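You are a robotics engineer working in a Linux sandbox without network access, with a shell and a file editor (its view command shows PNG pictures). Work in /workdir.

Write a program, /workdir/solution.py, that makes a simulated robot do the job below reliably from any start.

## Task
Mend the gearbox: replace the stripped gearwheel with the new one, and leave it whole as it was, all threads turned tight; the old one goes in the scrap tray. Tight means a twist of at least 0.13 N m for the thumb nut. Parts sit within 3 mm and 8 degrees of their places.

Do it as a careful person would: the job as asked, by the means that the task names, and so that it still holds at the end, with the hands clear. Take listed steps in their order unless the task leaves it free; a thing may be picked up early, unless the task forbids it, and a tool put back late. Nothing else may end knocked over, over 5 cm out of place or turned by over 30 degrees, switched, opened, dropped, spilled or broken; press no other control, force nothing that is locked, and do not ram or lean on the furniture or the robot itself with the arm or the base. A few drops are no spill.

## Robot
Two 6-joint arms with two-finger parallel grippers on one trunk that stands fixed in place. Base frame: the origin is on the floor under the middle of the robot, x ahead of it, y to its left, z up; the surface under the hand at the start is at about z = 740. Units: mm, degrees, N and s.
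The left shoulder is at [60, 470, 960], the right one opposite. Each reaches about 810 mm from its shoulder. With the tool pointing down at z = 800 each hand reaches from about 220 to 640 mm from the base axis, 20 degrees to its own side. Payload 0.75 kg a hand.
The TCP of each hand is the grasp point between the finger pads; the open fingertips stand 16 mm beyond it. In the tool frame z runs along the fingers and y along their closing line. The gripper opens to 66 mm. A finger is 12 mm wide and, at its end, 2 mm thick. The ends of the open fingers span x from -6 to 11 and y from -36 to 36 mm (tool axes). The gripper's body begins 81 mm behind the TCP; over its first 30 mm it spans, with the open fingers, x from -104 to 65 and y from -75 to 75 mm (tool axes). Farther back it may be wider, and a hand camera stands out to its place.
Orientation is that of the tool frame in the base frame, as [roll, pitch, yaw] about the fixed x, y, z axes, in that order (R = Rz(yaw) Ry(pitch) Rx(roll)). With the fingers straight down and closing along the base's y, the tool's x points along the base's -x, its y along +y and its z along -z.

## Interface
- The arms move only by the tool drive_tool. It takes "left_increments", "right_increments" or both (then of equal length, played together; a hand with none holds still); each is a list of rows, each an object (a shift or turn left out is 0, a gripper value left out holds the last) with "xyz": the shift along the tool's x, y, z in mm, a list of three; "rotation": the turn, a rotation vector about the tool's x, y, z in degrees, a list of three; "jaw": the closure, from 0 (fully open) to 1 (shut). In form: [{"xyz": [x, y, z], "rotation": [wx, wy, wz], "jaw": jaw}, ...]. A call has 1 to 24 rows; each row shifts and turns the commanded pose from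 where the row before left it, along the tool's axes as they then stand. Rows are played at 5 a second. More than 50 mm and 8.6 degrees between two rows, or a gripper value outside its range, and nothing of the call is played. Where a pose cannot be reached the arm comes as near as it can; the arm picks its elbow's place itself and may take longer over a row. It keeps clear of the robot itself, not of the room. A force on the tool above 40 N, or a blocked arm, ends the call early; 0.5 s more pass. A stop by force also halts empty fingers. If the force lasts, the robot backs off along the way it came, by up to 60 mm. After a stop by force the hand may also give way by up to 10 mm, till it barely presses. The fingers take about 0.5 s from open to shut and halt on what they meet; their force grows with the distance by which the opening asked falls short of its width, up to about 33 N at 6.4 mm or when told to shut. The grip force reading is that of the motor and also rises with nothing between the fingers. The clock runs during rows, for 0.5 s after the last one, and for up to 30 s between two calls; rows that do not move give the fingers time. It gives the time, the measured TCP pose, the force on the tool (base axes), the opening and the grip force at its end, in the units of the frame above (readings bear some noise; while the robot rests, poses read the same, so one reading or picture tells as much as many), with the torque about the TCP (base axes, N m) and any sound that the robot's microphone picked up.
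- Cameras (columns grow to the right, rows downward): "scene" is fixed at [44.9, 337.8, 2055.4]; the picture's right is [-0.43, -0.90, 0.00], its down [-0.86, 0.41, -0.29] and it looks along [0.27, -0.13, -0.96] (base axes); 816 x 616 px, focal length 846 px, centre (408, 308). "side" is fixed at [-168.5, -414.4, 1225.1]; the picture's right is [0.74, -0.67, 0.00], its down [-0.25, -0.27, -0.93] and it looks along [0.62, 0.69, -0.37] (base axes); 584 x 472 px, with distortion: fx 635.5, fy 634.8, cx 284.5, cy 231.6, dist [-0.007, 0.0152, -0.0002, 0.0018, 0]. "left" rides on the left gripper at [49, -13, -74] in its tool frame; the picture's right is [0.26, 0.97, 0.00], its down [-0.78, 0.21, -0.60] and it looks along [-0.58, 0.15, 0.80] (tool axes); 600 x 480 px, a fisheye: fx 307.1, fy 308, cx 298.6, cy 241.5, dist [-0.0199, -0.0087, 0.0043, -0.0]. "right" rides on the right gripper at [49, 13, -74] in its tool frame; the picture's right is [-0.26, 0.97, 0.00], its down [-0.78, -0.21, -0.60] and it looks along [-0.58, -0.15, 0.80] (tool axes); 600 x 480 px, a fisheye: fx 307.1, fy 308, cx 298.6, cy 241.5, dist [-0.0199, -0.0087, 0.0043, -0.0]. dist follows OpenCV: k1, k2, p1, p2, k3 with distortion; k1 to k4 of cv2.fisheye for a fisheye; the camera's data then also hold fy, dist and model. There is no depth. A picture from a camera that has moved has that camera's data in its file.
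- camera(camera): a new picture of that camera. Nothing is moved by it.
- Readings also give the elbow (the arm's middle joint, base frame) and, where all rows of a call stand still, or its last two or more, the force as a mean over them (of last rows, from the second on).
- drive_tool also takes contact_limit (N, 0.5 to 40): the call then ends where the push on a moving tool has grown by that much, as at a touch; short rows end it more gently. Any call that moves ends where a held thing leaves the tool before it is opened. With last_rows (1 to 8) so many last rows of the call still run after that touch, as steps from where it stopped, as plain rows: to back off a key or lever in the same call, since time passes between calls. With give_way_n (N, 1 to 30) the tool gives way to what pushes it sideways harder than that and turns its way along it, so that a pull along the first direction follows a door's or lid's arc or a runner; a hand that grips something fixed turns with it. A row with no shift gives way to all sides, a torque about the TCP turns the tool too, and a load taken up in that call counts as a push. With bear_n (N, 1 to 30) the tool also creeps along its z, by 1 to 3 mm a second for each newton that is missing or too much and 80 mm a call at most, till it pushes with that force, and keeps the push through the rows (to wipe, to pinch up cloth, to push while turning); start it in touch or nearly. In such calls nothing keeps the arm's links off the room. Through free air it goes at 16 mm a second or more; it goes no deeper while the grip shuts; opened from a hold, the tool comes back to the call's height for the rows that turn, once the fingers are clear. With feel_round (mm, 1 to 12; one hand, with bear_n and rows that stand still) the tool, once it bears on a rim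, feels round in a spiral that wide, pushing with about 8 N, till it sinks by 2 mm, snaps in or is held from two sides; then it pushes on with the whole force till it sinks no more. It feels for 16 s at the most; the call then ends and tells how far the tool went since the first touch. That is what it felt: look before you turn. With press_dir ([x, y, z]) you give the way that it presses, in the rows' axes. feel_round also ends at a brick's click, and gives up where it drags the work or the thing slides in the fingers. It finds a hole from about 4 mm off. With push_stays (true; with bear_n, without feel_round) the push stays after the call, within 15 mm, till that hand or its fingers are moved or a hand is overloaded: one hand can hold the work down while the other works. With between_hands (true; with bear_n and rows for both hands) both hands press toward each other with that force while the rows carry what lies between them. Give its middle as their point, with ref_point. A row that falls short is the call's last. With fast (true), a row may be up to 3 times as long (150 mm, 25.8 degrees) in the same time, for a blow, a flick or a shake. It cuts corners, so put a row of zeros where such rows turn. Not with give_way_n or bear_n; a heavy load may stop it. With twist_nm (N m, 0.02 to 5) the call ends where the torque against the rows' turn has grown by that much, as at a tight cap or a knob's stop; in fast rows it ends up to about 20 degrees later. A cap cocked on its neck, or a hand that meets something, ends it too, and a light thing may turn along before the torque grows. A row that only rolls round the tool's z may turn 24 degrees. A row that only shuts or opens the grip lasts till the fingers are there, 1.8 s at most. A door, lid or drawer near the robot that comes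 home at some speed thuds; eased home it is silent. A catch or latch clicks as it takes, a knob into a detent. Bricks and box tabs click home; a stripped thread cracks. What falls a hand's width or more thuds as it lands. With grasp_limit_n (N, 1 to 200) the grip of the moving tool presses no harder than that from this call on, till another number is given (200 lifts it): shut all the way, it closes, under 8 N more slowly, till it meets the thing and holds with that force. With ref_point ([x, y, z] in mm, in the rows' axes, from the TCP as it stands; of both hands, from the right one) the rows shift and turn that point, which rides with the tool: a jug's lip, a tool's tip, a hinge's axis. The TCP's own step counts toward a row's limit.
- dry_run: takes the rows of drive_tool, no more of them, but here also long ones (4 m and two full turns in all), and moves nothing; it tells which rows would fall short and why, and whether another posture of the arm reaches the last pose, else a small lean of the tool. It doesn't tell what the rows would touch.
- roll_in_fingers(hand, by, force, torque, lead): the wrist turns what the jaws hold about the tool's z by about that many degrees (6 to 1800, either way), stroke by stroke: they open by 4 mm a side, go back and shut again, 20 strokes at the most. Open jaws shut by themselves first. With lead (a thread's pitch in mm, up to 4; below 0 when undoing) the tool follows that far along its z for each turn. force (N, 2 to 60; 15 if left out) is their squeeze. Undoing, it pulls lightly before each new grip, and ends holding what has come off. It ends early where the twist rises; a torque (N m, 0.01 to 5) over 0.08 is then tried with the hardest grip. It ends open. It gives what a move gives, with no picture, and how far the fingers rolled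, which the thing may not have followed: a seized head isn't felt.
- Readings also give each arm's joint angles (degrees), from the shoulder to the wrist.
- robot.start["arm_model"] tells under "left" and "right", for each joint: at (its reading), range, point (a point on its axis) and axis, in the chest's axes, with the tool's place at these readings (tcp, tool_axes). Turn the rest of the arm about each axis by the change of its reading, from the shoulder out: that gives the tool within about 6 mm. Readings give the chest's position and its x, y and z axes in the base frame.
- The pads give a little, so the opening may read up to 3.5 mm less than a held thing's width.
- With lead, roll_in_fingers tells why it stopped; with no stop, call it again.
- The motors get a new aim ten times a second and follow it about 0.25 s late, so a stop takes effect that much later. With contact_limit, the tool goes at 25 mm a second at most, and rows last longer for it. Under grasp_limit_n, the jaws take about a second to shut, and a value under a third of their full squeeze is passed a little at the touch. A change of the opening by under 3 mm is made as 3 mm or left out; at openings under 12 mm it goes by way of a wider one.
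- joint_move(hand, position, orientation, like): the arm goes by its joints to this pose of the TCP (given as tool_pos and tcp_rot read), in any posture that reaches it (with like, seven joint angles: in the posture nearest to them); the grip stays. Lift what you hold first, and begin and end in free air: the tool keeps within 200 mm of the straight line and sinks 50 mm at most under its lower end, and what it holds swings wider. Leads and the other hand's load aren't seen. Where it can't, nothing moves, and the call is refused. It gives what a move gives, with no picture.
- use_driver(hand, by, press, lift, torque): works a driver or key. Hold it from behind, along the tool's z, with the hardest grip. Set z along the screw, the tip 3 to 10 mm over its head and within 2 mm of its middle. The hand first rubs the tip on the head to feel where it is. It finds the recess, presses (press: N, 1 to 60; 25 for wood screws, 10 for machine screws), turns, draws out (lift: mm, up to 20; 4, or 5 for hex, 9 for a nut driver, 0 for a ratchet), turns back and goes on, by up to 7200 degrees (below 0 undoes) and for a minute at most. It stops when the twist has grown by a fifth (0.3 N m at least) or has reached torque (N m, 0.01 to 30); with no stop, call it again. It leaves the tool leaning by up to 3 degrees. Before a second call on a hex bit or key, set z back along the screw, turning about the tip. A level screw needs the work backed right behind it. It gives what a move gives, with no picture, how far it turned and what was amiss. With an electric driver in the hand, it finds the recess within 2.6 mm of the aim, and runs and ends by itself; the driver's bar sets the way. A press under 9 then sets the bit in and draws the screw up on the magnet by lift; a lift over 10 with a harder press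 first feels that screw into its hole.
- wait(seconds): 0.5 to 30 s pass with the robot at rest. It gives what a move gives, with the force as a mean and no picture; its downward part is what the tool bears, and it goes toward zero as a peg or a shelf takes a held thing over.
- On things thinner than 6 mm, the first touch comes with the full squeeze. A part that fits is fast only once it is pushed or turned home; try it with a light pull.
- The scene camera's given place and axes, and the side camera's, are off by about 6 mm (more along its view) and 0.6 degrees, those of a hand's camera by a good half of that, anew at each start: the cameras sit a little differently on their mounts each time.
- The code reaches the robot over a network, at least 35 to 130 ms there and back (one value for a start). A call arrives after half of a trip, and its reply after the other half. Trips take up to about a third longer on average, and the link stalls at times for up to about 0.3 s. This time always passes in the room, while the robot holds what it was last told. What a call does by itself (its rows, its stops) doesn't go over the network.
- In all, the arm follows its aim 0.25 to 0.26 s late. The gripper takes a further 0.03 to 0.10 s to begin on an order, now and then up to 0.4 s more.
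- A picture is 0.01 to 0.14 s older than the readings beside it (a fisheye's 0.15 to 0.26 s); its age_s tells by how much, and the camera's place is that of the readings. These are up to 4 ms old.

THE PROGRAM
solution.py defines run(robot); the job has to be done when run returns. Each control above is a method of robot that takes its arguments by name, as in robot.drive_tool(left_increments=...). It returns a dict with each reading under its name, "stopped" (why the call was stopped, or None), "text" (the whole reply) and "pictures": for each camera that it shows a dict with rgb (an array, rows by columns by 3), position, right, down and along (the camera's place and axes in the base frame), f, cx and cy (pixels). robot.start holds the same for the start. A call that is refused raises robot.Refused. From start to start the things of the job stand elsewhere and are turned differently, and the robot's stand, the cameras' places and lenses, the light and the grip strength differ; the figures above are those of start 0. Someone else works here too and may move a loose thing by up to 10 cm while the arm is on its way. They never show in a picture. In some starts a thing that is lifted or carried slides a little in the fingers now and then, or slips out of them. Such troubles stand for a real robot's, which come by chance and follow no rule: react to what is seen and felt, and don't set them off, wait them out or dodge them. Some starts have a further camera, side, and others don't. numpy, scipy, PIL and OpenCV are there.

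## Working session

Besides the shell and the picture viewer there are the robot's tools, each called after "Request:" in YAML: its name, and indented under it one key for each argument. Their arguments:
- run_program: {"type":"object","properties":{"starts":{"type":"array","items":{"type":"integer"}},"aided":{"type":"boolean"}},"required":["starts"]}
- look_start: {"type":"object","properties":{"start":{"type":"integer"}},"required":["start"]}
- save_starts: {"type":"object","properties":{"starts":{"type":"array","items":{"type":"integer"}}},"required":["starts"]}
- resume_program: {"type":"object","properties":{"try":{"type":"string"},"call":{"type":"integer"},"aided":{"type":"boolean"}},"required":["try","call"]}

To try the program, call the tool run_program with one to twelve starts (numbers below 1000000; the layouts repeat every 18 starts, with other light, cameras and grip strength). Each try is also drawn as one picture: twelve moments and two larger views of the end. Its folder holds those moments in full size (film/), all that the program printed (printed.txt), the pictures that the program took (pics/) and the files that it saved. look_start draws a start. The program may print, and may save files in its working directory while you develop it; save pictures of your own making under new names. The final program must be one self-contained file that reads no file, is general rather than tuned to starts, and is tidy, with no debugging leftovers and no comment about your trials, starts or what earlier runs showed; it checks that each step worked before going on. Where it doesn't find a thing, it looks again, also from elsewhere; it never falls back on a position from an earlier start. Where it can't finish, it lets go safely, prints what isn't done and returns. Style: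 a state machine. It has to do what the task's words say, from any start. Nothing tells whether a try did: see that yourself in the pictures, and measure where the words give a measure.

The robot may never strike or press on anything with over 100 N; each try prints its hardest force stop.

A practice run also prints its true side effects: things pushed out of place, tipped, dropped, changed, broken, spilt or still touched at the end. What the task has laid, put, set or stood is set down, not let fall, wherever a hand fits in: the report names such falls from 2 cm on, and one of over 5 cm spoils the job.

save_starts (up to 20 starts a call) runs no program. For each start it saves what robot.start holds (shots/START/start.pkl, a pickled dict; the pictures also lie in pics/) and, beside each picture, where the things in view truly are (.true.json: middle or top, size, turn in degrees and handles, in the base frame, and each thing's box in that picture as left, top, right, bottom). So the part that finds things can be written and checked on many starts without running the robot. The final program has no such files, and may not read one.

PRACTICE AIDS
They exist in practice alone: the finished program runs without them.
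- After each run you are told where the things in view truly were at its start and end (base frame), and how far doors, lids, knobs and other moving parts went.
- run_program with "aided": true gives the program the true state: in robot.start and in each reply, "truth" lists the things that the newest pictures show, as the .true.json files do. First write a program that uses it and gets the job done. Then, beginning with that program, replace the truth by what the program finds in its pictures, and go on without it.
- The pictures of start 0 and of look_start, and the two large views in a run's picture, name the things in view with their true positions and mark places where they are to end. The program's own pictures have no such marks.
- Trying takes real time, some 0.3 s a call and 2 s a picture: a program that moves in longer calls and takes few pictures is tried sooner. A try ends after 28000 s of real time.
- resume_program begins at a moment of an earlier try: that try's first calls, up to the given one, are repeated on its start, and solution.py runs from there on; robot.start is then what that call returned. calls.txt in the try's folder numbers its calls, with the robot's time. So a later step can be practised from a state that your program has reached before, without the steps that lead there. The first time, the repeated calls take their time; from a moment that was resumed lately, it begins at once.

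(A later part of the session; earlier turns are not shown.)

```bash
cd /workdir/dev; cat p3_arm.py p4_parts.py p5_find.py p6_hand.py
```

```text
from p2_vision import *
import itertools
# ------------------------------------------------------------------ arms

JOINTS = [0, 1, 3, 4, 5, 6]
ROLL_RANGE = 174.0
ROLL_RUN_UP = 1.5  # the roll sticks too hard for smaller steps, so it backs off first
FULL_OPENING = 66.0
EASY_SPAN = 575.0  # from shoulder to wrist; an arm that is stretched farther steers badly
# Degrees by which a joint's command must lead it before it moves down (first row) or up (second row).
BREAKAWAY = np.array([[-0.11, -1.85, -0.8, -0.17, -0.17, -0.15],
                      [0.11, -0.35, -0.25, 0.17, 0.17, 0.15]])
LANDING_SCATTER = np.array([0.07, 0.17, 0.17, 0.1, 0.14, 0.1])
ROLL_FRICTION = 0.05  # N m
OFFSET_SPREAD = np.array([0.3, 0.5, 0.5, 2.0, 2.0, 0.1])
TOLERANCE = np.array([0.6, 0.6, 1.4, 0.8, 0.8])


class Trouble(Exception):
    """A step has not worked. `go_back` names an earlier one that has to be done again."""

    def __init__(self, message, go_back=None):
        super().__init__(message)
        self.go_back = go_back


def row_step(row):
    return frame(turn(row.get("rotation", (0, 0, 0))), row.get("xyz", (0, 0, 0)))


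def rows_through(aim, poses):
    """The fewest rows of drive_tool that lead from an aim through some poses, rounded as the robot rounds them."""
    rows = []
    for pose in poses:
        start, d = aim, gap(aim, pose)
        count = int(max(norm(d[:3]) / 48, norm(d[3:]) / 8.4)) + 1
        for k in range(1, count + 1):
            step = inv(aim) @ moved(start, d * k / count)
            rows.append({"xyz": step[:3, 3].round(1).tolist(), "rotation": turn_of(step[:3, :3]).round(2).tolist()})
            aim = aim @ row_step(rows[-1])
    return rows


def jaw_for(opening):
    return float(np.clip(1 - opening / FULL_OPENING, 0, 1))


def designed_mount(side):
    """The hand camera in its tool's frame."""
    mirror = 1 if side == "left" else -1
    along, right = unit((-0.5765, 0.153 * mirror, 0.8025)), np.array((0.2565 * mirror, 0.9665, 0))
    right = unit(right - along * (right @ along))
    return frame(np.stack([right, np.cross(along, right), along], 1), (48.3, -12.85 * mirror, -74.05))


class Arm:
    """One arm. Its joints are soft and stick, so it is steered joint by joint around their friction."""

    def __init__(self, robot, side):
        self.robot, self.side = robot, side
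        model = robot.start["arm_model"][side]
        chest = np.array(robot.start["chest position"], float)
        self.zero = np.array(model["at"], float)[JOINTS]
        self.points = np.array(model["point"], float)[JOINTS] + chest
        self.axes = np.array([unit(a) for a in np.array(model["axis"], float)[JOINTS]])
        self.tool = frame(Rotation.from_matrix(np.array(model["tool_axes"]).T).as_matrix(), chest + model["tcp"])
        self.shoulder = self.points[1]
        self.hand_length = (self.tool[:3, 3] - self.points[4]) @ self.tool[:3, 2]
        self.clockwise = np.sign(self.axes[5] @ self.tool[:3, 2])
        self.mount = designed_mount(side)
        self.breakaway = BREAKAWAY.copy()
        self.offsets = np.zeros(6)
        self.roll_known = False
        self.roll_samples = [(2.0, 0.28)]
        self.load = None
        self.take(robot.start)
        self.aim = self.read

    def take(self, reply):
        key = self.side + "_"
        self.reply = reply
        self.read = frame(Rotation.from_euler("xyz", reply[key + "tcp_rot"], degrees=True).as_matrix(),
                          reply[key + "tool_pos"])
        self.joints = self.solve(self.read, np.array(reply[key + "joint angles"], float)[JOINTS])
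        self.opening = float(reply[key + "gripper_width"])
        self.torque = float(np.array(reply[key + "moment"]) @ -self.read[:3, 2])

    def forward(self, q):
        """The tool's pose at these joint angles, and its Jacobian."""
        M, axes, points = np.eye(4), [], []
        for axis, point, angle in zip(self.axes, self.points, q - self.zero):
            axes.append(M[:3, :3] @ axis)
            points.append(apply(M, point))
            R = turn(axis * angle)
            M = M @ frame(R, point - R @ point)
        M = M @ self.tool
        axes = np.array(axes)
        return M, np.vstack([np.radians(np.cross(axes, M[:3, 3] - np.array(points))).T, axes.T])

    def solve(self, goal, q):
        q = np.array(q, float)
        for _ in range(40):
            M, J = self.forward(q)
            d = gap(M, goal)
            if np.abs(d).max() < 0.01:
                break
            step = np.linalg.solve(J.T @ J + 0.003 * np.eye(6), J.T @ d)
            q += step * min(1.0, 15 / np.abs(step).max())
            q[2] = max(q[2], 6.0)
        return q

    def posture(self, goal):
        """Joint readings for a true pose of the tool."""
        q = self.solve(goal, self.joints + self.offsets) - self.offsets
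        q[5] = np.clip(wrap(q[5]), -ROLL_RANGE, ROLL_RANGE)
        return q

    @property
    def pose(self):
        """Where the tool truly is, as far as the pictures have told."""
        return self.forward(self.joints + self.offsets)[0]

    def correct(self, seen):
        """Sets the joints' offsets so that the tool has the height and the lean at which it was seen."""
        for _ in range(3):
            M, J = self.forward(self.joints + self.offsets)
            K = J[2:5] * OFFSET_SPREAD
            self.offsets += OFFSET_SPREAD * (K.T @ np.linalg.solve(K @ K.T, gap(M, seen)[2:5]))

    def reach(self, point):
        return norm((np.asarray(point) - self.shoulder)[:2])

    def bearing(self, point):
        return heading(np.asarray(point) - self.shoulder)

    def span(self, pose):
        return norm(apply(pose, (0, 0, -self.hand_length)) - self.shoulder)

    def sync(self):
        """Gives the arm a fresh command where it stands, so that its aim is known."""
        aim = self.command(self.joints, 0)
        position, angles = aim[:3, 3].round(1), Rotation.from_matrix(aim[:3, :3]).as_euler("xyz", degrees=True).round(1)
        self.aim = frame(Rotation.from_euler("xyz", angles, degrees=True).as_matrix(), position)
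        self.take(self.robot.joint_move(hand=self.side, position=position.tolist(), orientation=angles.tolist(),
                                        like=np.insert(self.joints, 2, 0.0).tolist()))

    def drive(self, rows, **options):
        for first in range(0, len(rows), 24):
            part = rows[first:first + 24]
            self.take(self.robot.drive_tool(**{self.side + "_increments": part}, **options))
            for row in part:
                self.aim = self.aim @ row_step(row)
            stopped = self.reply["stopped"]
            if stopped:
                self.sync()
                raise Trouble(f"the {self.side} arm was stopped: {stopped}")

    def command(self, q, way):
        """The aim that holds the joints at q, each about to move down (way -1), up (1) or neither (0)."""
        lead = self.breakaway.mean(0) + way * np.diff(self.breakaway, axis=0)[0] / 2
        lead[1] *= max(0.5, self.reach(self.forward(q)[0][:3, 3]) / 500)
        return self.forward(q + lead)[0]

    def path(self, q, step):
        """Joint angles along the straight way to posture q."""
        A, B = self.read, self.forward(q)[0]
        change = q - self.joints
        roll = (change[5] - change[0]) * self.axes[0, 2]
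        swing = turn_of(B[:3, :3] @ (A[:3, :3] @ rot_z(roll)).T)
        way = B[:3, 3] - A[:3, 3]
        count = int(max(1, np.ceil(norm(way) / step), np.ceil((abs(roll) + norm(swing)) / 7)))
        postures = [self.joints]
        for t in np.arange(1, count) / count:
            postures.append(self.solve(frame(turn(swing * t) @ A[:3, :3] @ rot_z(roll * t), A[:3, 3] + way * t),
                                       postures[-1]))
        return postures + [q]

    def go(self, q, step=30.0, opening=None, learn=True, run_up=False):
        """Leads each joint past its friction to q, then eases the command so that nothing creeps."""
        before = self.joints
        postures = self.path(q, step)
        ways = np.clip(np.diff(postures, axis=0) / 0.02, -1, 1)
        aims = [self.command(p, way) for p, way in zip(postures[1:], ways)]
        if len(ways) > 1:
            aims.insert(0, self.command(before, ways[0]))
        if run_up and 0.02 < abs(q[5] - before[5]) < ROLL_RUN_UP:
            aims.insert(0, self.command(before - ROLL_RUN_UP * np.sign(q - before) * (0, 0, 0, 0, 0, 1), 0))
        aims += [aims[-1], aims[-1], self.command(q, 0)]
        rows = rows_through(self.aim, aims)
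        if opening is not None:
            rows[0]["jaw"] = jaw_for(opening)
        self.drive(rows)
        record(self, before, q, ways, step, learn)  # dev
        if learn and np.abs(q - before)[:5].max() < 4:
            for j in np.flatnonzero(np.abs(ways[-1][:5]) == 1):
                self.breakaway[int(ways[-1][j] > 0), j] += np.clip(0.35 * (q - self.joints)[j], -0.15, 0.15)

    def move(self, goal, **options):
        self.go(self.posture(goal), **options)

    def settle(self, goal, loose=1.0, tries=6, drift=(0, 0, 0), yaw=3.0):
        """Trims the pose with as few joints as will do, since every joint that moves lands a little off.

        Before a dip, `drift` is the dip's sideways shift for each mm of height: an error along it does no harm.
        """
        weigh = np.eye(6)
        weigh[:2, 2] = -np.asarray(drift)[:2]
        weigh /= np.append(TOLERANCE, yaw)[:, None]
        for attempt in range(tries + 1):
            d = weigh @ gap(self.pose, goal)
            if max(norm(d[:2]) / loose, abs(d[2]) / max(loose, 1), norm(d[3:5]) / 1.5, abs(d[5])) < 1.2:
                return True
            if attempt == tries:
                return False
            if np.abs(d).max() > 8:
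                self.move(goal, step=10)
                continue
            J = weigh @ self.forward(self.joints + self.offsets)[1]
            choices = []
            for used in itertools.product((0, 1), repeat=6):
                K = J * used
                change = np.linalg.solve(K.T @ K + 0.05 * np.eye(6), K.T @ d)
                choices.append((norm(d - K @ change) ** 2 + norm(K * LANDING_SCATTER) ** 2, used, change))
            self.go(self.joints + min(choices[1:])[2], run_up=True)

    def drift(self, point):
        """How a point that rides with the tool moves for each mm that the shoulder alone raises it."""
        axis = rot_z(self.axes[0, 2] * (self.joints - self.zero)[0]) @ self.axes[1]
        way = np.cross(axis, point - self.shoulder)
        return way / way[2]

    def dip(self, depth):
        """Lowers the tool with the shoulder alone, so that no other joint adds its scatter."""
        q = self.joints.copy()
        q[1] -= depth / self.forward(q)[1][2, 1]
        self.go(q, step=3.0, learn=False)

    def spin(self, angle, sink=0.0):
        """Rolls the tool about its own axis, clockwise as seen from the wrist.

        With `sink` at 1 the arm is on the point of sinking; with more it presses, by some 5 N for each 1 more.
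        """
        count = int(abs(angle) / 21) + 1
        rows = rows_through(self.aim, [self.command(self.joints, np.array((0, -sink, 0, 0, 0, 0)))]) if sink else []
        self.drive(rows + [{"rotation": [0, 0, round(angle / count, 2)]}] * count + [{}])

    def felt_twist(self):
        """The torque on what the fingers have just turned.

        Its reading is noisy and the roll's lag behind its aim is not, so the readings serve to scale the lag.
        """
        lag = self.clockwise * (self.solve(self.aim, self.joints) - self.joints)[5]
        self.roll_samples.append((lag, self.torque))
        lags, torques = np.array(self.roll_samples).T
        return lag * (lags @ torques) / (lags @ lags) - ROLL_FRICTION

    def relax(self):
        self.drive(rows_through(self.aim, [self.command(self.joints, 0)]))

    def open(self, opening):
        self.drive([{"jaw": jaw_for(opening)}, {}])

    def shut(self, force):
        self.drive([{"jaw": 1.0}, {}], grasp_limit_n=force)

    def picture(self):
        picture = Picture(self.robot.camera(camera=self.side)["pictures"][self.side])
        picture.pose = self.pose @ self.mount
        mask_fingers(picture, self.mount, self.opening)
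        return picture

    def calibrate(self):
        """Measures how the camera sits on its mount, by the fingers at two openings."""
        views = []
        for opening in (30, FULL_OPENING):
            self.open(opening)
            self.drive([{}, {}])
            views.append((Picture(self.robot.camera(camera=self.side)["pictures"][self.side]), self.opening))
        self.mount, score = fit_mount(views, designed_mount(self.side))
        note("mount", self.side, score, gap(designed_mount(self.side), self.mount))
        return score
from p3_arm import *
# ------------------------------------------------------------------ the parts, in mm

TABLE_TOP, BOARD_TOP = 740.0, 749.0
STUD_X, STUD_TOP = 62.0, 101.0
PIN_X, PIN_TOP = 17.0, 83.5
GEAR_SEAT, BAR_SEAT, NUT_SEAT = 60.0, 77.0, 87.0
THREAD_LENGTH, THREAD_PITCH = 6.0, 1.0
UNSEEN = (0, 0, 0, 0)


def disc(x, y, z, radius, weight=1.0):
    return Solid(x, y, z, z, radius, (weight, 0, 0, 0))


def nut_solids(x=0.0, z=0.0):
    return [Solid(x, 0, z + 4.7, z + 13.3, 13.15, (0, 0, 0.5, 0.5)),
            disc(x, 0, z + 14, 12.35, 1.5), disc(x, 0, z + 14, 3.2, 2)]


def bar_solids(z=0.0):
    return [Solid(0, 0, z, z + 10, (72.6, 10.6), (1, 0.4, 0.6, 1))] \
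        + [disc(x, 0, z + 10, 2.55) for x in (-PIN_X, PIN_X)] + [disc(x, 0, z + 10, 3.3) for x in (-STUD_X, STUD_X)]


def gear_solids(x=0.0, z=0.0, weight=1.0):
    return [Solid(x, 0, z, z + 10.2, 24.9, (weight, 0.7 * weight, 0, 0), tooth=3.1),
            Solid(x, 0, z + 10.2, z + 16, 7.75, (0.5, 0.5, 0.5, 0)), disc(x, 0, z + 16, 2.3, 2 * weight)]


def gearbox_solids(gear, bar, nuts):
    """The gearbox about the middle of its foot, x toward the gearwheel; `nuts` maps a stud to its nut's rise."""
    solids = [Solid(0, 0, 0, 8.6, (78, 36), (1, 0.2, 1, 1)), Solid(0, 0, 46.7, 48.35, (71.57, 29.55), (1, 0.5, 0.5, 0)),
              Solid(-PIN_X, 0, 50, 58, 22.0, (0.3, 0, 0, 0), tooth=3.1), Solid(-PIN_X, 0, 58, 71, 11, UNSEEN),
              Solid(-46, 0, 50, 58, 7.1, (0.3, 0, 0, 0), tooth=3.1),
              Solid(PIN_X, 0, 48.35, GEAR_SEAT, 5.87, (1, 0.5, 0.5, 0.5))]
    solids += [disc(i * 64.6, j * 22.3, 48.35, 3.2, 0.3) for i in (1, -1) for j in (1, -1)]
    for x in (-STUD_X, STUD_X):
        solids.append(Solid(x, 0, 48.35, BAR_SEAT, 5.22, (1, 1, 1, 1)))
        if x in nuts:
            solids += nut_solids(x, NUT_SEAT + nuts[x])
        else:
            solids += [Solid(x, 0, BAR_SEAT, STUD_TOP - 0.7, 2.92, (1, 0, 0, 1)), disc(x, 0, STUD_TOP, 2.0)]
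    if gear:
        solids += gear_solids(PIN_X, GEAR_SEAT, 0.3)
    if bar:
        return solids + bar_solids(BAR_SEAT)[:3]
    for x in (-PIN_X, PIN_X):
        solids += [Solid(x, 0, GEAR_SEAT, PIN_TOP - 0.7, 2.3, (0, 0, 0, 1)), disc(x, 0, PIN_TOP, 1.47, 1.5)]
    return solids
from p4_parts import *
from dataclasses import dataclass
# ------------------------------------------------------------------ finding things by colour and shape

BLUE, RED, YELLOW, WHITE = (-1, 0, 1), (1, -1, 0), (0, 1, -1), (0, 0, 1)


@dataclass
class Look:
    """How a thing stands out from above: its size and height, a hue (weights of log colours) and how much."""
    half: object
    top: float
    hue: tuple
    contrast: float
    cell: float
    symmetry: float = 0.0

    def probes(self):
        """Pairs of points just inside and outside the outline."""
        rim = Solid(0, 0, 0, 0, self.half).rim
        rim = rim[np.linspace(0, len(rim) - 1, 36).astype(int)]
        outward = rim[:, [4, 3, 5]] * (1, -1, 0) * np.resize((1.3, 3.0), 36)[:, None] * self.cell
        return np.stack([rim[:, :3] - outward, rim[:, :3] + outward], 1)


BOARD_LOOK = Look((230, 120), 0, YELLOW, 0.25, 4.0, 180)
TRAY_LOOK = Look((50, 50), 20, RED, 0.4, 3.0, 90)
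GEARBOX_LOOK = Look((49, 11), 87, BLUE, 0.35, 2.0, 180)
BAR_LOOK = Look((73, 11), 10, BLUE, 0.35, 2.0, 180)
NEW_GEAR_LOOK = Look(24.5, 9, WHITE, 0.3, 2.0)
OLD_GEAR_LOOK = Look(24.5, 9, YELLOW, 0.3, 2.0)
NUT_LOOK = Look(13.0, 11, YELLOW, 0.3, 1.5)


def log_colours(picture, points):
    """Log colours at points of the room; NaN where the picture does not show them."""
    u = picture.project(points).astype(np.float32)
    colours = np.log(cv2.remap(picture.soft, u[..., 0], u[..., 1], cv2.INTER_LINEAR) ** 2 + 0.03)
    colours[~picture.shows(u)] = np.nan
    return colours


def level_grid(centre, cells, cell, height):
    steps = np.arange(-cells, cells + 1) * cell
    x, y = np.meshgrid(centre[0] + steps, centre[1] + steps, indexing="ij")
    return np.stack([x, y, np.full_like(x, height)], -1)


def find_shapes(picture, look, centre, radius, floor, least=0.45):
    """(score, pose) of the places within `radius` where the thing may stand, the likeliest first."""
    probes = look.probes() / look.cell
    cells, border = int(radius / look.cell), int(np.linalg.norm(probes, axis=2).max()) + 2
    hue = log_colours(picture, level_grid(centre, cells + border, look.cell, floor + look.top)) @ look.hue
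    hue = (hue / look.contrast).astype(np.float32)
    size = 2 * cells + 1
    step = np.degrees(1.5 / border)
    yaws = np.arange(0, look.symmetry, step) if look.symmetry else np.zeros(1)
    best, best_yaw = np.zeros((size, size), np.float32), np.zeros((size, size))
    for yaw in yaws:
        score = np.zeros_like(best)
        for (i, j, _), (k, m, _) in np.round(probes @ rot_z(yaw).T).astype(int) + border:
            contrast = hue[i:i + size, j:j + size] - hue[k:k + size, m:m + size]
            score += np.clip(cv2.patchNaNs(contrast, 0.2), -0.5, 1)
        score = cv2.GaussianBlur(score / len(probes), (0, 0), 0.8)
        best_yaw[score > best] = yaw
        best = np.maximum(best, score)
    places = level_grid(centre, cells, look.cell, floor)
    peaks = (best >= cv2.dilate(best, np.ones((15, 15)))) & (best > least) \
        & (np.linalg.norm(places[..., :2] - centre[:2], axis=2) < radius)
    found = [(float(best[i, j]), frame(rot_z(best_yaw[i, j]), places[i, j])) for i, j in np.argwhere(peaks)]
    return sorted(found, key=lambda f: -f[0])


class FreeSpace:
    """A map of where the table is bare, kept up from pictures."""
    CELL = 4.0

    def __init__(self, centre):
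        self.grid = level_grid(centre, 44, self.CELL, TABLE_TOP)
        self.bare = np.zeros(self.grid.shape[:2], bool)
        self.barred = np.zeros_like(self.bare)

    def update(self, picture, hiding=()):
        """Takes over what the picture shows; `hiding` lists the (solids, pose) of things in front of the table."""
        colours = log_colours(picture, self.grid)
        unseen = np.isnan(colours[..., 0])
        for solids, pose in hiding:
            eye, points = apply(inv(pose), picture.pose[:3, 3]), apply(inv(pose), self.grid.reshape(-1, 3))
            for solid in solids:
                unseen |= solid.hides(eye, points, -6.0).reshape(unseen.shape)
        usual = np.median(colours[~unseen], axis=0)
        colours[unseen] = usual
        colours = cv2.GaussianBlur(colours, (0, 0), 1.0)
        steep = np.abs(colours - cv2.GaussianBlur(colours, (0, 0), 1.5)).max(2) > 0.06
        odd = (np.ptp(colours - usual, axis=2) > 0.25) | (np.abs((colours - usual).mean(2)) > 1.0)
        shown = cv2.dilate(unseen.astype(np.uint8), np.ones((5, 5))) == 0
        self.bare[shown] = ~(steep | odd)[shown]

    def bar(self, point):
        self.barred |= np.linalg.norm((self.grid - point)[..., :2], axis=2) < 30

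    def radii(self):
        """For each point of the grid, how far around it the table is bare."""
        free = np.pad(self.bare & ~self.barred, 1).astype(np.uint8)
        return cv2.distanceTransform(free, cv2.DIST_L2, 5)[1:-1, 1:-1] * self.CELL
from p5_find import *
# ------------------------------------------------------------------ choosing a pose for the hand

PINCH = np.array([1.0, 0.0, 12.5])  # where the pads take a thing, in tool axes
LEANS = (0, 6, 12, 18, 24, 30)
# Cross sections of a finger: z, then its extent in x and, outward from the gripping face, in y.
FINGER_SECTIONS = np.array([(-81, -30, 21, 8, 42), (-50, -26, 21, 7, 35), (-24, -17, 16, 4, 19), (16, -3, 8, 0, 3)])


def hand_points(opening):
    """Points on the underside of the fingers, the gripper's body and its camera."""
    points = [(x, y, -81) for x in np.linspace(-104, 65, 14) for y in np.linspace(-75, 75, 13)]
    points += [(x, y, -66) for x in (35, 52, 70) for y in (-35, -12, 12, 35)]
    for z in np.arange(16, -81, -6):
        x0, x1, y0, y1 = (np.interp(z, FINGER_SECTIONS[:, 0], column) for column in FINGER_SECTIONS.T[1:])
        points += [(x, side * (opening / 2 + y), z) for x in (x0, (x0 + x1) / 2, x1) for y in (y0, y1) for side in (1, -1)]
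    return np.array(points, float)


def clearance(points, bodies):
    return min([solid.distance(apply(inv(pose), points)).min() for solids, pose in bodies for solid in solids],
               default=np.inf)


def leaning(yaw, lean):
    """The tool leant about its closing line, with the fingers pointing away from the camera's side."""
    return pointing_down(yaw) @ turn((0, -lean, 0))


def grasp_pose(point, yaw, lean):
    R = leaning(yaw, lean)
    return frame(R, np.asarray(point) + (0, 0, 0.1 * abs(lean)) - R @ PINCH)


def view_pose(arm, point, distance, yaw=None):
    """A pose that points at a place from a distance, leaning no more than the reach demands."""
    for lean in range(0, 45, 5):
        outward = rot_z(arm.bearing(point))
        R = outward @ turn((0, -lean, 0)) @ outward.T @ pointing_down(arm.bearing(point) if yaw is None else yaw)
        pose = frame(R, np.asarray(point) - R[:, 2] * distance)
        if arm.span(pose) < EASY_SPAN + 10:
            break
    return pose


def carried_level(in_hand, point, yaw):
    """The tool's pose, at about this yaw, that holds its load level with the load's foot at a point."""
    tool = inv(in_hand)
    return frame(rot_z(yaw - yaw_of(tool)), point) @ tool
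```

```bash
cd /workdir/dev; sed -n 1,300p p7_job.py
```

```text
from p6_hand import *
from collections import Counter
from contextlib import suppress
from enum import Enum, auto
# ------------------------------------------------------------------ the cell: what is where, and handling it

TRAVEL_HEIGHT = BOARD_TOP + 150
SIDE_LIMIT = 505.0  # the hands go no farther to the side than about their own shoulders
EASY_REACH, LEANING_REACH = 548.0, 635.0
# How far a thing may lie from where it is expected: x, y, z in mm and the turns about them in degrees.
FIRST_SIGHT = (10, 10, 8, 4, 4, 5)
SEEN_BEFORE = (3, 3, 2, 1, 1, 2)
LYING = (5, 5, 4, 1.2, 1.2, 5)
SLANTING = (5, 5, 5, 6, 6, 5)
IN_FINGERS = (3, 0.7, 3, 2, 2.5, 2)
GOOD_FIT = 0.55
HARDEST_GRIP = 200
TRAY_SOLIDS = [Solid(0, 0, 0, 22, (50, 50))]
TRAY_FLOOR = 4.0


@dataclass(eq=False)
class Part:
    """A part of the gearbox. It is mounted, in a hand, or lies loose at `pose`."""
    name: str
    solids: list
    look: Look
    width: float
    pinch_height: float
    squeeze: float
    x: float = 0.0
    seat: float = 0.0
    guide_top: float = 0.0
    mounted: bool = True
    rise: float = 0.0
    turns_left: float = 0.0
    pose: object = None
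    in_hand: object = None
    parking: object = None
    put_away: bool = False

    @property
    def thread(self):
        return THREAD_LENGTH if self.look is NUT_LOOK else 0.0

    def slipped_on(self):
        """Notes that it has been slid onto its pins, as far as it goes without turning."""
        self.mounted, self.rise, self.turns_left = True, self.thread, self.thread / THREAD_PITCH

    @property
    def round(self):
        return np.isscalar(self.look.half)

    @property
    def in_place(self):
        return self.mounted and self.rise < self.thread + 3

    @property
    def radius(self):
        return float(np.max(self.look.half))


def nut(name, x):
    return Part(name, nut_solids(), NUT_LOOK, 25.5, 7.0, 15, x, NUT_SEAT, STUD_TOP)


def gear(name, look, mounted):
    return Part(name, gear_solids(), look, 48.5, 4.5, 25, PIN_X, GEAR_SEAT, PIN_TOP, mounted)


class Cell:
    """The robot's knowledge of the workplace, and its ways of looking at things and moving them."""

    def __init__(self, robot):
        self.robot = robot
        self.left, self.right = Arm(robot, "left"), Arm(robot, "right")
        self.nuts = [nut("left thumb nut", -STUD_X), nut("right thumb nut", STUD_X)]
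        self.bar = Part("bearing bar", bar_solids(), BAR_LOOK, 21.3, 4.5, 30, 0.0, BAR_SEAT, STUD_TOP)
        self.old_gear = gear("stripped gearwheel", OLD_GEAR_LOOK, True)
        self.new_gear = gear("new gearwheel", NEW_GEAR_LOOK, False)
        self.parts = self.nuts + [self.bar, self.old_gear, self.new_gear]
        self.table = FreeSpace((400, self.left.shoulder[1] - 30))
        self.board = self.box = self.tray = None

    # ---- what stands where

    def gearbox(self, without=None):
        on = [part for part in self.parts if part.mounted and part is not without]
        return gearbox_solids(self.old_gear in on or self.new_gear in on, self.bar in on,
                              {part.x: part.rise for part in self.nuts if part in on})

    def seat_of(self, part):
        return self.box @ shift(part.x, 0, part.seat)

    def place_of(self, part):
        return raised(self.seat_of(part), part.rise) if part.mounted else part.pose

    def loose(self):
        return [part for part in self.parts if not part.mounted and part.in_hand is None and part.pose is not None]

    def awkwardness(self, arm, pose, opening, part, tray=True):
        """A cost for a pose at which the hand takes or leaves a part: stretch, lean, twist and crowding."""
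        points = apply(pose, hand_points(opening))
        bodies = [(self.gearbox(without=part), self.box)] + [(TRAY_SOLIDS, self.tray)] * tray \
            + [(other.solids[:1], other.pose) for other in self.loose() if other is not part]
        across = self.board[:3, 1] * np.sign(self.board[0, 1])
        beyond_board = ((points - self.board[:3, 3]) @ across).max() - BOARD_LOOK.half[1]
        twisted = abs(wrap(yaw_of(pose) - arm.bearing(pose[:3, 3])))
        return (1.5 * max(0.0, arm.span(pose) - EASY_SPAN) + 0.6 * tilt_of(pose) + 0.03 * twisted + 99 * (twisted > 165)
                + 3 * max(0.0, 10 - clearance(points, bodies)) + 0.3 * max(0.0, beyond_board - 25))

    def yaws_for(self, arm, part, place):
        if part.round:
            return arm.bearing(place[:3, 3]) + np.arange(-150, 151, 15)
        return heading(place[:3, 0]) + np.array([0, 180])

    def choose_grasp(self, arm, part, place):
        """The cost, yaw and lean of the best grasp of a part at a place."""
        point = apply(place, (0, 0, part.pinch_height))
        choices = []
        for lean in LEANS:
            if choices and min(choices)[0] < 0.6 * lean:
                break
            for yaw in self.yaws_for(arm, part, place):
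                pose = grasp_pose(point, yaw, lean)
                slope = np.degrees(abs(pose[:3, 1] @ place[:3, 2]))
                cost = self.awkwardness(arm, pose, part.width + 16, part) + 4 * max(0.0, slope - 2)
                if not part.round and not part.mounted:
                    cost += self.awkwardness(arm, self.seat_of(part) @ inv(place) @ pose, part.width + 10, part)
                choices.append((cost, yaw, lean))
        return min(choices)

    def choose_parking(self, part):
        """A free place on the table for a part. The small parts leave room for the bar."""
        grid, room = self.table.grid, self.table.radii() - part.radius
        for other in self.parts:
            point = other.pose[:3, 3] if other in self.loose() else other.parking if other is self.bar else None
            if other is not part and point is not None:
                room = np.minimum(room, np.linalg.norm((grid - point)[..., :2], axis=2) - other.radius - part.radius)
        distance = np.linalg.norm((grid - self.box[:3, 3])[..., :2], axis=2)
        reach = np.linalg.norm((grid - self.left.shoulder)[..., :2], axis=2)
        merit = np.minimum(room, 32) - 0.03 * np.abs(distance - 260) - 0.1 * np.abs(reach - np.clip(reach, 280, 480))
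        best = np.unravel_index(np.where(grid[..., 1] < SIDE_LIMIT, merit, -np.inf).argmax(), merit.shape)
        note("parking", part.name, grid[best], room[best])
        part.parking = grid[best]
        return room[best]

    def survey_table(self, arm):
        self.travel(arm, frame(pointing_down(0), (350, arm.shoulder[1] - 20, 1040)))
        picture = arm.picture()
        self.table.update(picture, self.load_of(arm))
        snap("parking", picture, arm, bare=self.table.bare.copy(), grid=self.table.grid)

    # ---- moving

    def travel(self, arm, goal, opening=None):
        """Goes to a pose by way of a height at which the hand and its load clear everything."""
        if norm(gap(arm.pose, goal)[:2]) > 40 or abs(wrap(yaw_of(goal) - yaw_of(arm.pose))) > 30:
            if arm.pose[2, 3] < TRAVEL_HEIGHT - 12:
                arm.move(raised(arm.pose, TRAVEL_HEIGHT - arm.pose[2, 3]))
            if goal[2, 3] < TRAVEL_HEIGHT - 12:
                arm.move(raised(goal, TRAVEL_HEIGHT - goal[2, 3]), opening=opening)
        arm.move(goal, opening=opening)

    def rest(self, arm):
        home = frame(pointing_down(0), (290, arm.shoulder[1], 990))
        if norm(gap(arm.pose, home)[:3]) > 30:
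            self.travel(arm, home)

    def make_way(self, arm):
        self.rest(self.right if arm is self.left else self.left)

    # ---- looking

    def scene_pictures(self):
        for camera in ("scene", "side"):
            if camera in self.robot.start["pictures"]:
                yield Picture(self.robot.camera(camera=camera)["pictures"][camera])

    def pictures_around(self, arm, point, distance):
        """Pictures of a place from above it and then from all around."""
        for x, y in ((0, 0), (0, 100), (0, -100), (-90, 0), (80, 0)):
            aim = np.asarray(point) + (x, y, 0)
            aim[1] = np.clip(aim[1], -SIDE_LIMIT, SIDE_LIMIT)
            self.travel(arm, view_pose(arm, aim, distance), opening=None if arm.load else FULL_OPENING)
            yield arm.picture()

    def load_of(self, arm):
        return [(arm.load.solids, arm.pose @ arm.load.in_hand)] if arm.load else []

    def accept_gearbox(self, arm, seen):
        """The gearbox stands level on the board, so what it seems to lack of that is the arm's own error."""
        before = arm.pose
        arm.correct(levelled(seen, BOARD_TOP) @ inv(seen) @ before)
        new = levelled(arm.pose @ inv(before) @ seen, BOARD_TOP)
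        note("      fix", gap(before, arm.pose)[2:5], "box", gap(self.box, new)[[0, 1, 5]], "tool", apply(inv(new), arm.pose[:3, 3]))
        self.box = new

    def fix(self, arm):
        """Takes a close look at the gearbox, and returns the picture."""
        picture, solids, others = arm.picture(), self.gearbox(), self.load_of(arm)
        seen, score = locate(picture, solids, self.box, SEEN_BEFORE, others, 10)
        if score < GOOD_FIT + 0.15:
            note("   weak", score)
            wider = locate(picture, solids, self.box, FIRST_SIGHT, others, 50, (-4, 0, 4), (-4, 0, 4))
            if wider[1] > score + 0.05:
                seen, score = wider
        snap("fix", picture, arm, G=self.box, M=seen, S=solids, others=others)
        note("   score", score)
        if score < GOOD_FIT:
            raise Trouble("the gearbox is not where it was")
        self.accept_gearbox(arm, seen)
        picture.pose = arm.pose @ arm.mount
        return picture

    def learn_roll(self, arm):
        """Measures the offset of the wrist's roll: with it wrong, the gearbox seems to shift as the hand passes over."""
        centre, views = apply(self.box, (0, 0, 60)), []
        for side in (-60, 60):
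            self.travel(arm, view_pose(arm, centre + rot_z(arm.bearing(centre)) @ (0, side, 0), 130))
            self.fix(arm)
            views.append((arm.joints, inv(arm.pose) @ self.box))
        tools = [arm.forward(joints + arm.offsets)[0] for joints, _ in views]
        boxes = [levelled(tool @ seen) for tool, (_, seen) in zip(tools, views)]
        way = gap(*tools)[:2]
        seen_way = gap(*[box @ inv(seen) for box, (_, seen) in zip(boxes, views)])[:2] - gap(*boxes)[:2]
        error = wrap(heading(seen_way) - heading(way))
        note("   roll", error, norm(seen_way) - norm(way), gap(*boxes))
        if abs(error) > 14 or abs(norm(seen_way) - norm(way)) > 5 or abs(gap(*boxes)[5]) > 1.5:
            raise Trouble("the gearbox has moved between two looks")
        arm.offsets[5] += error * arm.clockwise
        arm.roll_known, self.box = True, levelled(arm.pose @ views[1][1], BOARD_TOP)

    def gearbox_guesses(self, picture):
        """Ever more poses at which to search: the last one, those of the blue bar, then all around."""
        yield [self.box]
        if self.bar.mounted:
            for _, pose in find_shapes(picture, GEARBOX_LOOK, self.box[:3, 3], 150, BOARD_TOP, 0.6)[:2]:
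                yield [pose @ frame(rot_z(180 * (pose[:3, 0] @ self.box[:3, 0] < 0)))]
        yield [shift(x, y) @ self.box @ frame(rot_z(yaw))
               for x in range(-100, 101, 50) for y in range(-100, 101, 50) for yaw in range(-40, 41, 8)]

    def find_gearbox(self, arm, doubtful=None):
        """Finds the gearbox from above, and returns the picture. A `doubtful` part may or may not be on its pins."""
        self.make_way(arm)
        solids = self.gearbox()
        for picture in self.pictures_around(arm, apply(self.box, (doubtful.x if doubtful else 0, 0, 60)), 130):
            others = self.load_of(arm)
            if doubtful:
                others.append((doubtful.solids, raised(self.seat_of(doubtful), doubtful.thread)))
            for guesses in self.gearbox_guesses(picture):
                if len(guesses) > 1:
                    slid = sorted((slide(picture, solids, guess, 45, others) for guess in guesses), key=lambda s: -s[0])
                    guesses = [levelled(pose, BOARD_TOP) for _, pose in slid[:5]]
                seen, score = best_fit(locate(picture, solids, guess, FIRST_SIGHT, others, 50, (-4, 0, 4), (-8, 0, 8))
                                       for guess in guesses)
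                snap("findbox", picture, arm, G=self.box, M=seen, S=solids, others=others)
                note("   find box", score)
                if score > GOOD_FIT + 0.1:
                    self.accept_gearbox(arm, seen)
                    if not arm.roll_known:
                        self.learn_roll(arm)
                        return self.find_gearbox(arm, doubtful)
                    picture.pose = arm.pose @ arm.mount
                    return picture
        raise Trouble("the gearbox cannot be found")

    def floor_at(self, point):
        on_board = (np.abs(apply(inv(self.board), point)[:2]) < BOARD_LOOK.half).all()
        return BOARD_TOP if on_board else TABLE_TOP

    def spot(self, picture, part, radius):
        """The pose of a loose part that a hand's picture shows within `radius` of its last place, or None."""
        centre = part.pose[:3, 3]
        found = [pose for _, pose in find_shapes(picture, part.look, centre, radius, self.floor_at(centre), 0.6)[:6]]
        taken = [self.place_of(other)[:2, 3] for other in self.parts
                 if other is not part and other.width == part.width and other.in_hand is None]
        for pose in sorted(found, key=lambda pose: norm(pose[:3, 3] - centre)):
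            if pose[:3, 0] @ part.pose[:3, 0] < 0:
                pose = pose @ frame(rot_z(180))
            seen, score = locate(picture, part.solids, pose, (5, 5, 8, 1.2, 1.2, 5), (), 8, (0,), (-9, 0, 9))
            if score < GOOD_FIT + 0.2:
                slants = [seen @ frame(turn(rot_z(way) @ (12, 0, 0)), (0, 0, dz))
                          for way in range(0, 360, 60) for dz in (0, 5)]
                slanted = best_fit(refine(picture, part.solids, start, start, SLANTING) for start in slants)
                note("   slanted", score, slanted[1], tilt_of(slanted[0]))
                if slanted[1] > score + 0.1:
                    seen, score = slanted
            snap("spot", picture, None, G=pose, M=seen, S=part.solids)
            note("   spot", part.name, score, gap(part.pose, seen))
            if score > GOOD_FIT and not any(norm(seen[:2, 3] - xy) < 16 for xy in taken):
                return seen
        return None

    def notice_neighbours(self, picture, part):
        for other in self.loose():
            if other is not part and other is not self.old_gear and norm(gap(part.pose, other.pose)[:2]) < 250:
                seen = self.spot(picture, other, 120)
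                other.pose = other.pose if seen is None else seen
```

```bash
cd /workdir/dev; sed -n 301,540p p7_job.py
```

```text
    def find_part(self, arm, part):
        """Finds a loose part near its last place or, failing that, wherever the fixed cameras show its like."""
        self.make_way(arm)
        for picture in self.pictures_around(arm, part.pose[:3, 3], 165):
            seen = self.spot(picture, part, 220)
            if seen is not None:
                part.pose = seen
                return self.notice_neighbours(picture, part)
        self.rest(arm)
        last = part.pose
        for overview in list(self.scene_pictures()):
            for _, part.pose in find_shapes(overview, part.look, self.board[:3, 3], 500, TABLE_TOP, 0.7)[:4]:
                if arm.reach(part.pose[:3, 3]) < 700:
                    seen = self.spot(next(self.pictures_around(arm, part.pose[:3, 3], 165)), part, 60)
                    if seen is not None:
                        part.pose = seen
                        return
        part.pose = last
        raise Trouble(f"the {part.name} cannot be found")

    def look_closer(self, arm, part):
        if part.mounted:
            self.fix(arm)
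            return
        picture = arm.picture()
        seen, score = locate(picture, part.solids, part.pose, LYING, (), 20, (0,), (-3, 0, 3))
        snap("closer", picture, arm, G=part.pose, M=seen, S=part.solids)
        note("   closer", score, gap(part.pose, seen))
        if score < GOOD_FIT - 0.1:
            raise Trouble(f"the {part.name} is not where it was")
        part.pose = seen

    def check_hold(self, arm, picture=None):
        """Sees how the load sits in the fingers. Tells whether it is held square and deep enough to be fitted."""
        part = arm.load
        if arm.opening < part.width - 5:
            raise Trouble(f"the {part.name} has slipped out")
        picture, guess = picture or arm.picture(), arm.pose @ part.in_hand
        seen, score = locate(picture, part.solids, guess, IN_FINGERS, (), 14, (0,), (-4, 0, 4))
        snap("held", picture, arm, G=guess, M=seen, S=part.solids)
        note("   held", score, "chg", gap(part.in_hand, inv(arm.pose) @ seen), "at", (inv(arm.pose) @ seen)[:3, 3], arm.opening)
        if score < GOOD_FIT - 0.1:
            return False
        part.in_hand = inv(arm.pose) @ seen
        off = apply(part.in_hand, (0, 0, part.pinch_height)) - PINCH
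        return tilt_of(part.in_hand) < 12 and abs(off[0]) < 7 and -3 < off[2] < 6

    def height_on_gearbox(self, picture, part, spread=3.0):
        """How far above its seat a part is seen, and how well it is seen."""
        body = [(self.gearbox(without=part), self.box)]
        seat = self.seat_of(part)
        seen, score = best_fit(refine(picture, part.solids, raised(seat, part.rise + dz), raised(seat, part.rise),
                                      (0.3, 0.3, spread, 0.5, 0.5, 0.3), body, (4, 3, 2, 2))
                               for dz in spread * np.arange(-1, 1.1, 0.5))
        note("   height", part.name, seen[2, 3] - seat[2, 3], score)
        return seen[2, 3] - seat[2, 3], score

    # ---- taking and leaving

    def close_on(self, arm, part, yaw, lean, squeeze):
        """Comes down on a part in steps, each with a fresh look, and shuts the fingers on it."""
        def grasp():
            place = self.place_of(part)
            along = yaw if part.round else yaw + wrap(heading(place[:3, 0]) - yaw, 180)
            return grasp_pose(apply(place, (0, 0, part.pinch_height)), along, lean)

        for height in (55, 18):
            self.travel(arm, raised(grasp(), height), opening=min(FULL_OPENING, part.width + 18))
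            self.look_closer(arm, part)
        arm.move(grasp(), step=8)
        arm.settle(grasp(), loose=1.5)
        note("   grasp", part.name, yaw, lean, gap(grasp(), arm.pose))
        arm.shut(squeeze)
        if abs(arm.opening - part.width) > 4:
            raise Trouble(f"the fingers have missed the {part.name}")

    def lift(self, arm, part):
        """Draws a gripped part straight up, off its pins if it is on any, and sees that it alone has come along."""
        start, from_pins = arm.pose, part.mounted
        height = 12 + from_pins * (part.guide_top - part.seat - part.rise)
        part.pose = self.place_of(part)
        arm.load, part.in_hand, part.mounted, part.put_away = part, inv(start) @ part.pose, False, False
        arm.move(raised(start, height), step=4, learn=False)
        picture = arm.picture()
        if from_pins:
            body, score = best_fit(locate(picture, self.gearbox(), guess, SEEN_BEFORE, self.load_of(arm), 10)
                                   for guess in (self.box, arm.pose @ inv(start) @ self.box))
            risen = gap(self.box @ shift(part.x), body @ shift(part.x))[2]
            note("   LIFTED", part.name, gap(start, arm.pose)[2], score, risen)
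            if gap(start, arm.pose)[2] - risen * (score > GOOD_FIT) < 0.35 * height:
                arm.move(start, step=4, learn=False)
                part.mounted = True
                self.let_go(arm, part)
                raise Trouble(f"the {part.name} sticks to the gearbox")
        self.check_hold(arm, picture)
        arm.move(raised(start, height + 15))

    def pick_up(self, arm, part):
        if arm.load is part:
            return
        if part.mounted:
            self.find_gearbox(arm)
        else:
            self.find_part(arm, part)
        _, yaw, lean = self.choose_grasp(arm, part, self.place_of(part))
        note("   grasp cost", _)
        self.close_on(arm, part, yaw, lean, part.squeeze)
        self.lift(arm, part)

    def let_go(self, arm, part, spare=12):
        start = arm.pose
        arm.load = part.in_hand = None
        arm.relax()
        arm.open(part.width + spare)
        arm.move(raised(start, 35), step=12)

    def set_down(self, arm, part, point, tray=True):
        """Lowers the load till it stands at a point, and lets go of it."""
        def pose_for(yaw, lean):
            tool = carried_level(part.in_hand, point, yaw)
            return frame(turn(-lean * tool[:3, 1]), point + (0, 0, 0.012 * lean * part.radius)) @ shift(*-point) @ tool

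        spare = 12 if tray else 8
        _, yaw, lean = min((self.awkwardness(arm, pose_for(yaw, lean), part.width + spare, part, tray) + lean, yaw, lean)
                           for yaw in arm.bearing(point) + np.arange(-90, 91, 15) for lean in LEANS[:5])
        self.travel(arm, raised(pose_for(yaw, lean), 35))
        self.check_hold(arm)
        goal = pose_for(yaw, lean)
        arm.move(raised(goal, 9), step=10)
        arm.settle(moved(goal, np.r_[8 * arm.drift(point), 0, 0, 0]), loose=4, tries=2)
        arm.dip(5 - gap(arm.pose, goal)[2])
        note("   set down", part.name, yaw, lean, gap(goal, arm.pose))
        if gap(goal, arm.pose)[2] > 5:
            self.table.bar(point)
            raise Trouble(f"the {part.name} has not come down to the surface")
        part.pose = levelled(arm.pose @ part.in_hand, point[2])
        self.let_go(arm, part, spare)

    def park(self, arm, part):
        """Puts a part on the table, after a look from beside the place to see that it is still free."""
        self.pick_up(arm, part)
        self.choose_parking(part)
        for _ in range(3):
            planned = part.parking
            self.travel(arm, frame(pointing_down(0), (planned[0], planned[1] - 60 - part.radius, TRAVEL_HEIGHT)))
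            picture = arm.picture()
            self.table.update(picture, self.load_of(arm))
            snap("parking", picture, arm, bare=self.table.bare.copy(), grid=self.table.grid)
            if self.choose_parking(part) < 8:
                self.survey_table(arm)
                self.choose_parking(part)
            elif norm(part.parking - planned) < 40:
                break
        if self.choose_parking(part) < 2:
            raise Trouble(f"there is no free place for the {part.name}")
        self.set_down(arm, part, part.parking)

    def slide_gearbox(self, target):
        """Takes the gearbox by its bar and shifts it with most of its weight borne, lest the board come along."""
        arm, bar = self.left, self.bar
        self.find_gearbox(arm)
        farther = max(self.box, target, key=lambda pose: arm.reach(pose[:3, 3]))
        here, self.box = self.box, farther
        _, yaw, lean = self.choose_grasp(arm, bar, self.place_of(bar))
        self.box = here
        self.close_on(arm, bar, yaw + heading(here[:3, 0]) - heading(farther[:3, 0]), lean, HARDEST_GRIP)
        hold = inv(self.box) @ arm.pose
        try:
            for pose, step in ((self.box, 3), (target, 6)):
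                arm.move(raised(pose @ hold, 8 * (arm.reach(pose[:3, 3]) / 470) ** 2), step=step, learn=False)
                note("   slid", gap(pose @ hold, arm.pose))
            arm.move(raised(target @ hold, -1), step=3, learn=False)
        finally:
            self.box = levelled(arm.pose @ inv(hold), BOARD_TOP)
        self.let_go(arm, bar, 20)
        self.find_gearbox(arm)

    def mount(self, arm, part):
        """Finds the tips of the pins with the part in the hand, slides it down on them and lets go."""
        tip = apply(self.box, (part.x, 0, part.guide_top))
        seat = self.seat_of(part)
        choices = []
        for yaw in self.yaws_for(arm, part, seat):
            pose = carried_level(part.in_hand, seat[:3, 3], yaw)
            reversed_ends = not part.round and (pose @ part.in_hand)[:3, 0] @ seat[:3, 0] < 0
            choices.append((self.awkwardness(arm, pose, part.width + 10, part) + 40 * reversed_ends, yaw))
        yaw = min(choices)[1]

        def holding(height, aside=(0, 0, 0)):
            point = apply(self.box, (part.x, 0, height)) + aside
            if part.round:
                return carried_level(part.in_hand, point, yaw)
            poses = [frame(self.box[:3, :3] @ rot_z(end), point) @ inv(part.in_hand) for end in (0, 180)]
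            return min(poses, key=lambda pose: abs(wrap(yaw_of(pose) - yaw)))

        def above_tip():
            """The height of the part's highest hole over the tips."""
            holes = [(0, 0, 0)] if part.round else [(-STUD_X, 0, 0), (STUD_X, 0, 0)]
            P = apply(inv(self.box) @ arm.pose @ part.in_hand, holes)  # dev
            note("      holes", P.ravel())
            return apply(inv(self.box) @ arm.pose @ part.in_hand, holes)[:, 2].max() - part.guide_top

        beside = pointing_down(yaw) @ (0, 24, 0) * (not part.round)
        self.travel(arm, holding(STUD_TOP + 30, beside))
        self.check_hold(arm, self.fix(arm))
        for attempt in range(10):
            arm.move(holding(part.guide_top + 5, beside))
            if not self.check_hold(arm, self.fix(arm)):
                raise Trouble(f"the {part.name} sits askew in the fingers")
            search = rot_z(137.5 * attempt) @ (0.35 * np.sqrt(max(0, attempt - 2)), 0, 0)
            drift = arm.drift(tip)
            arm.move(holding(part.guide_top, 4 * drift + search), step=10)
            arm.settle(holding(part.guide_top, 3.5 * drift + search), 0.7, 8, drift, 3 if part.round else 0.3)
            b = above_tip(), gap(holding(part.guide_top, 3.5 * drift + search), arm.pose)  # dev
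            arm.dip(above_tip() + 5)
            self.check_hold(arm)
            note("PROBE", attempt, b, above_tip())
            if above_tip() < -2.4:
                break
            arm.move(holding(part.guide_top + 5), step=5, learn=False)
        else:
            raise Trouble(f"the {part.name} does not find its place")
        arm.move(holding(part.seat + part.thread - 2), step=3, learn=False)
        self.check_hold(arm)
        note("   seated", above_tip() + part.guide_top - part.seat - part.thread)
        if above_tip() + part.guide_top > part.seat + part.thread + 4:
            raise Trouble(f"the {part.name} sticks above its seat")
        part.pose = arm.pose @ part.in_hand
        part.slipped_on()
        self.let_go(arm, part, 10)
        self.look_on_pins(self.fix(arm), part)
        if not part.in_place:
            raise Trouble(f"the {part.name} does not sit in its place")

    def look_on_pins(self, picture, part):
        part.slipped_on()
        height, score = self.height_on_gearbox(picture, part)
        part.mounted = score > GOOD_FIT - 0.15
        part.rise = part.rise if height < part.thread + 3 else height
```

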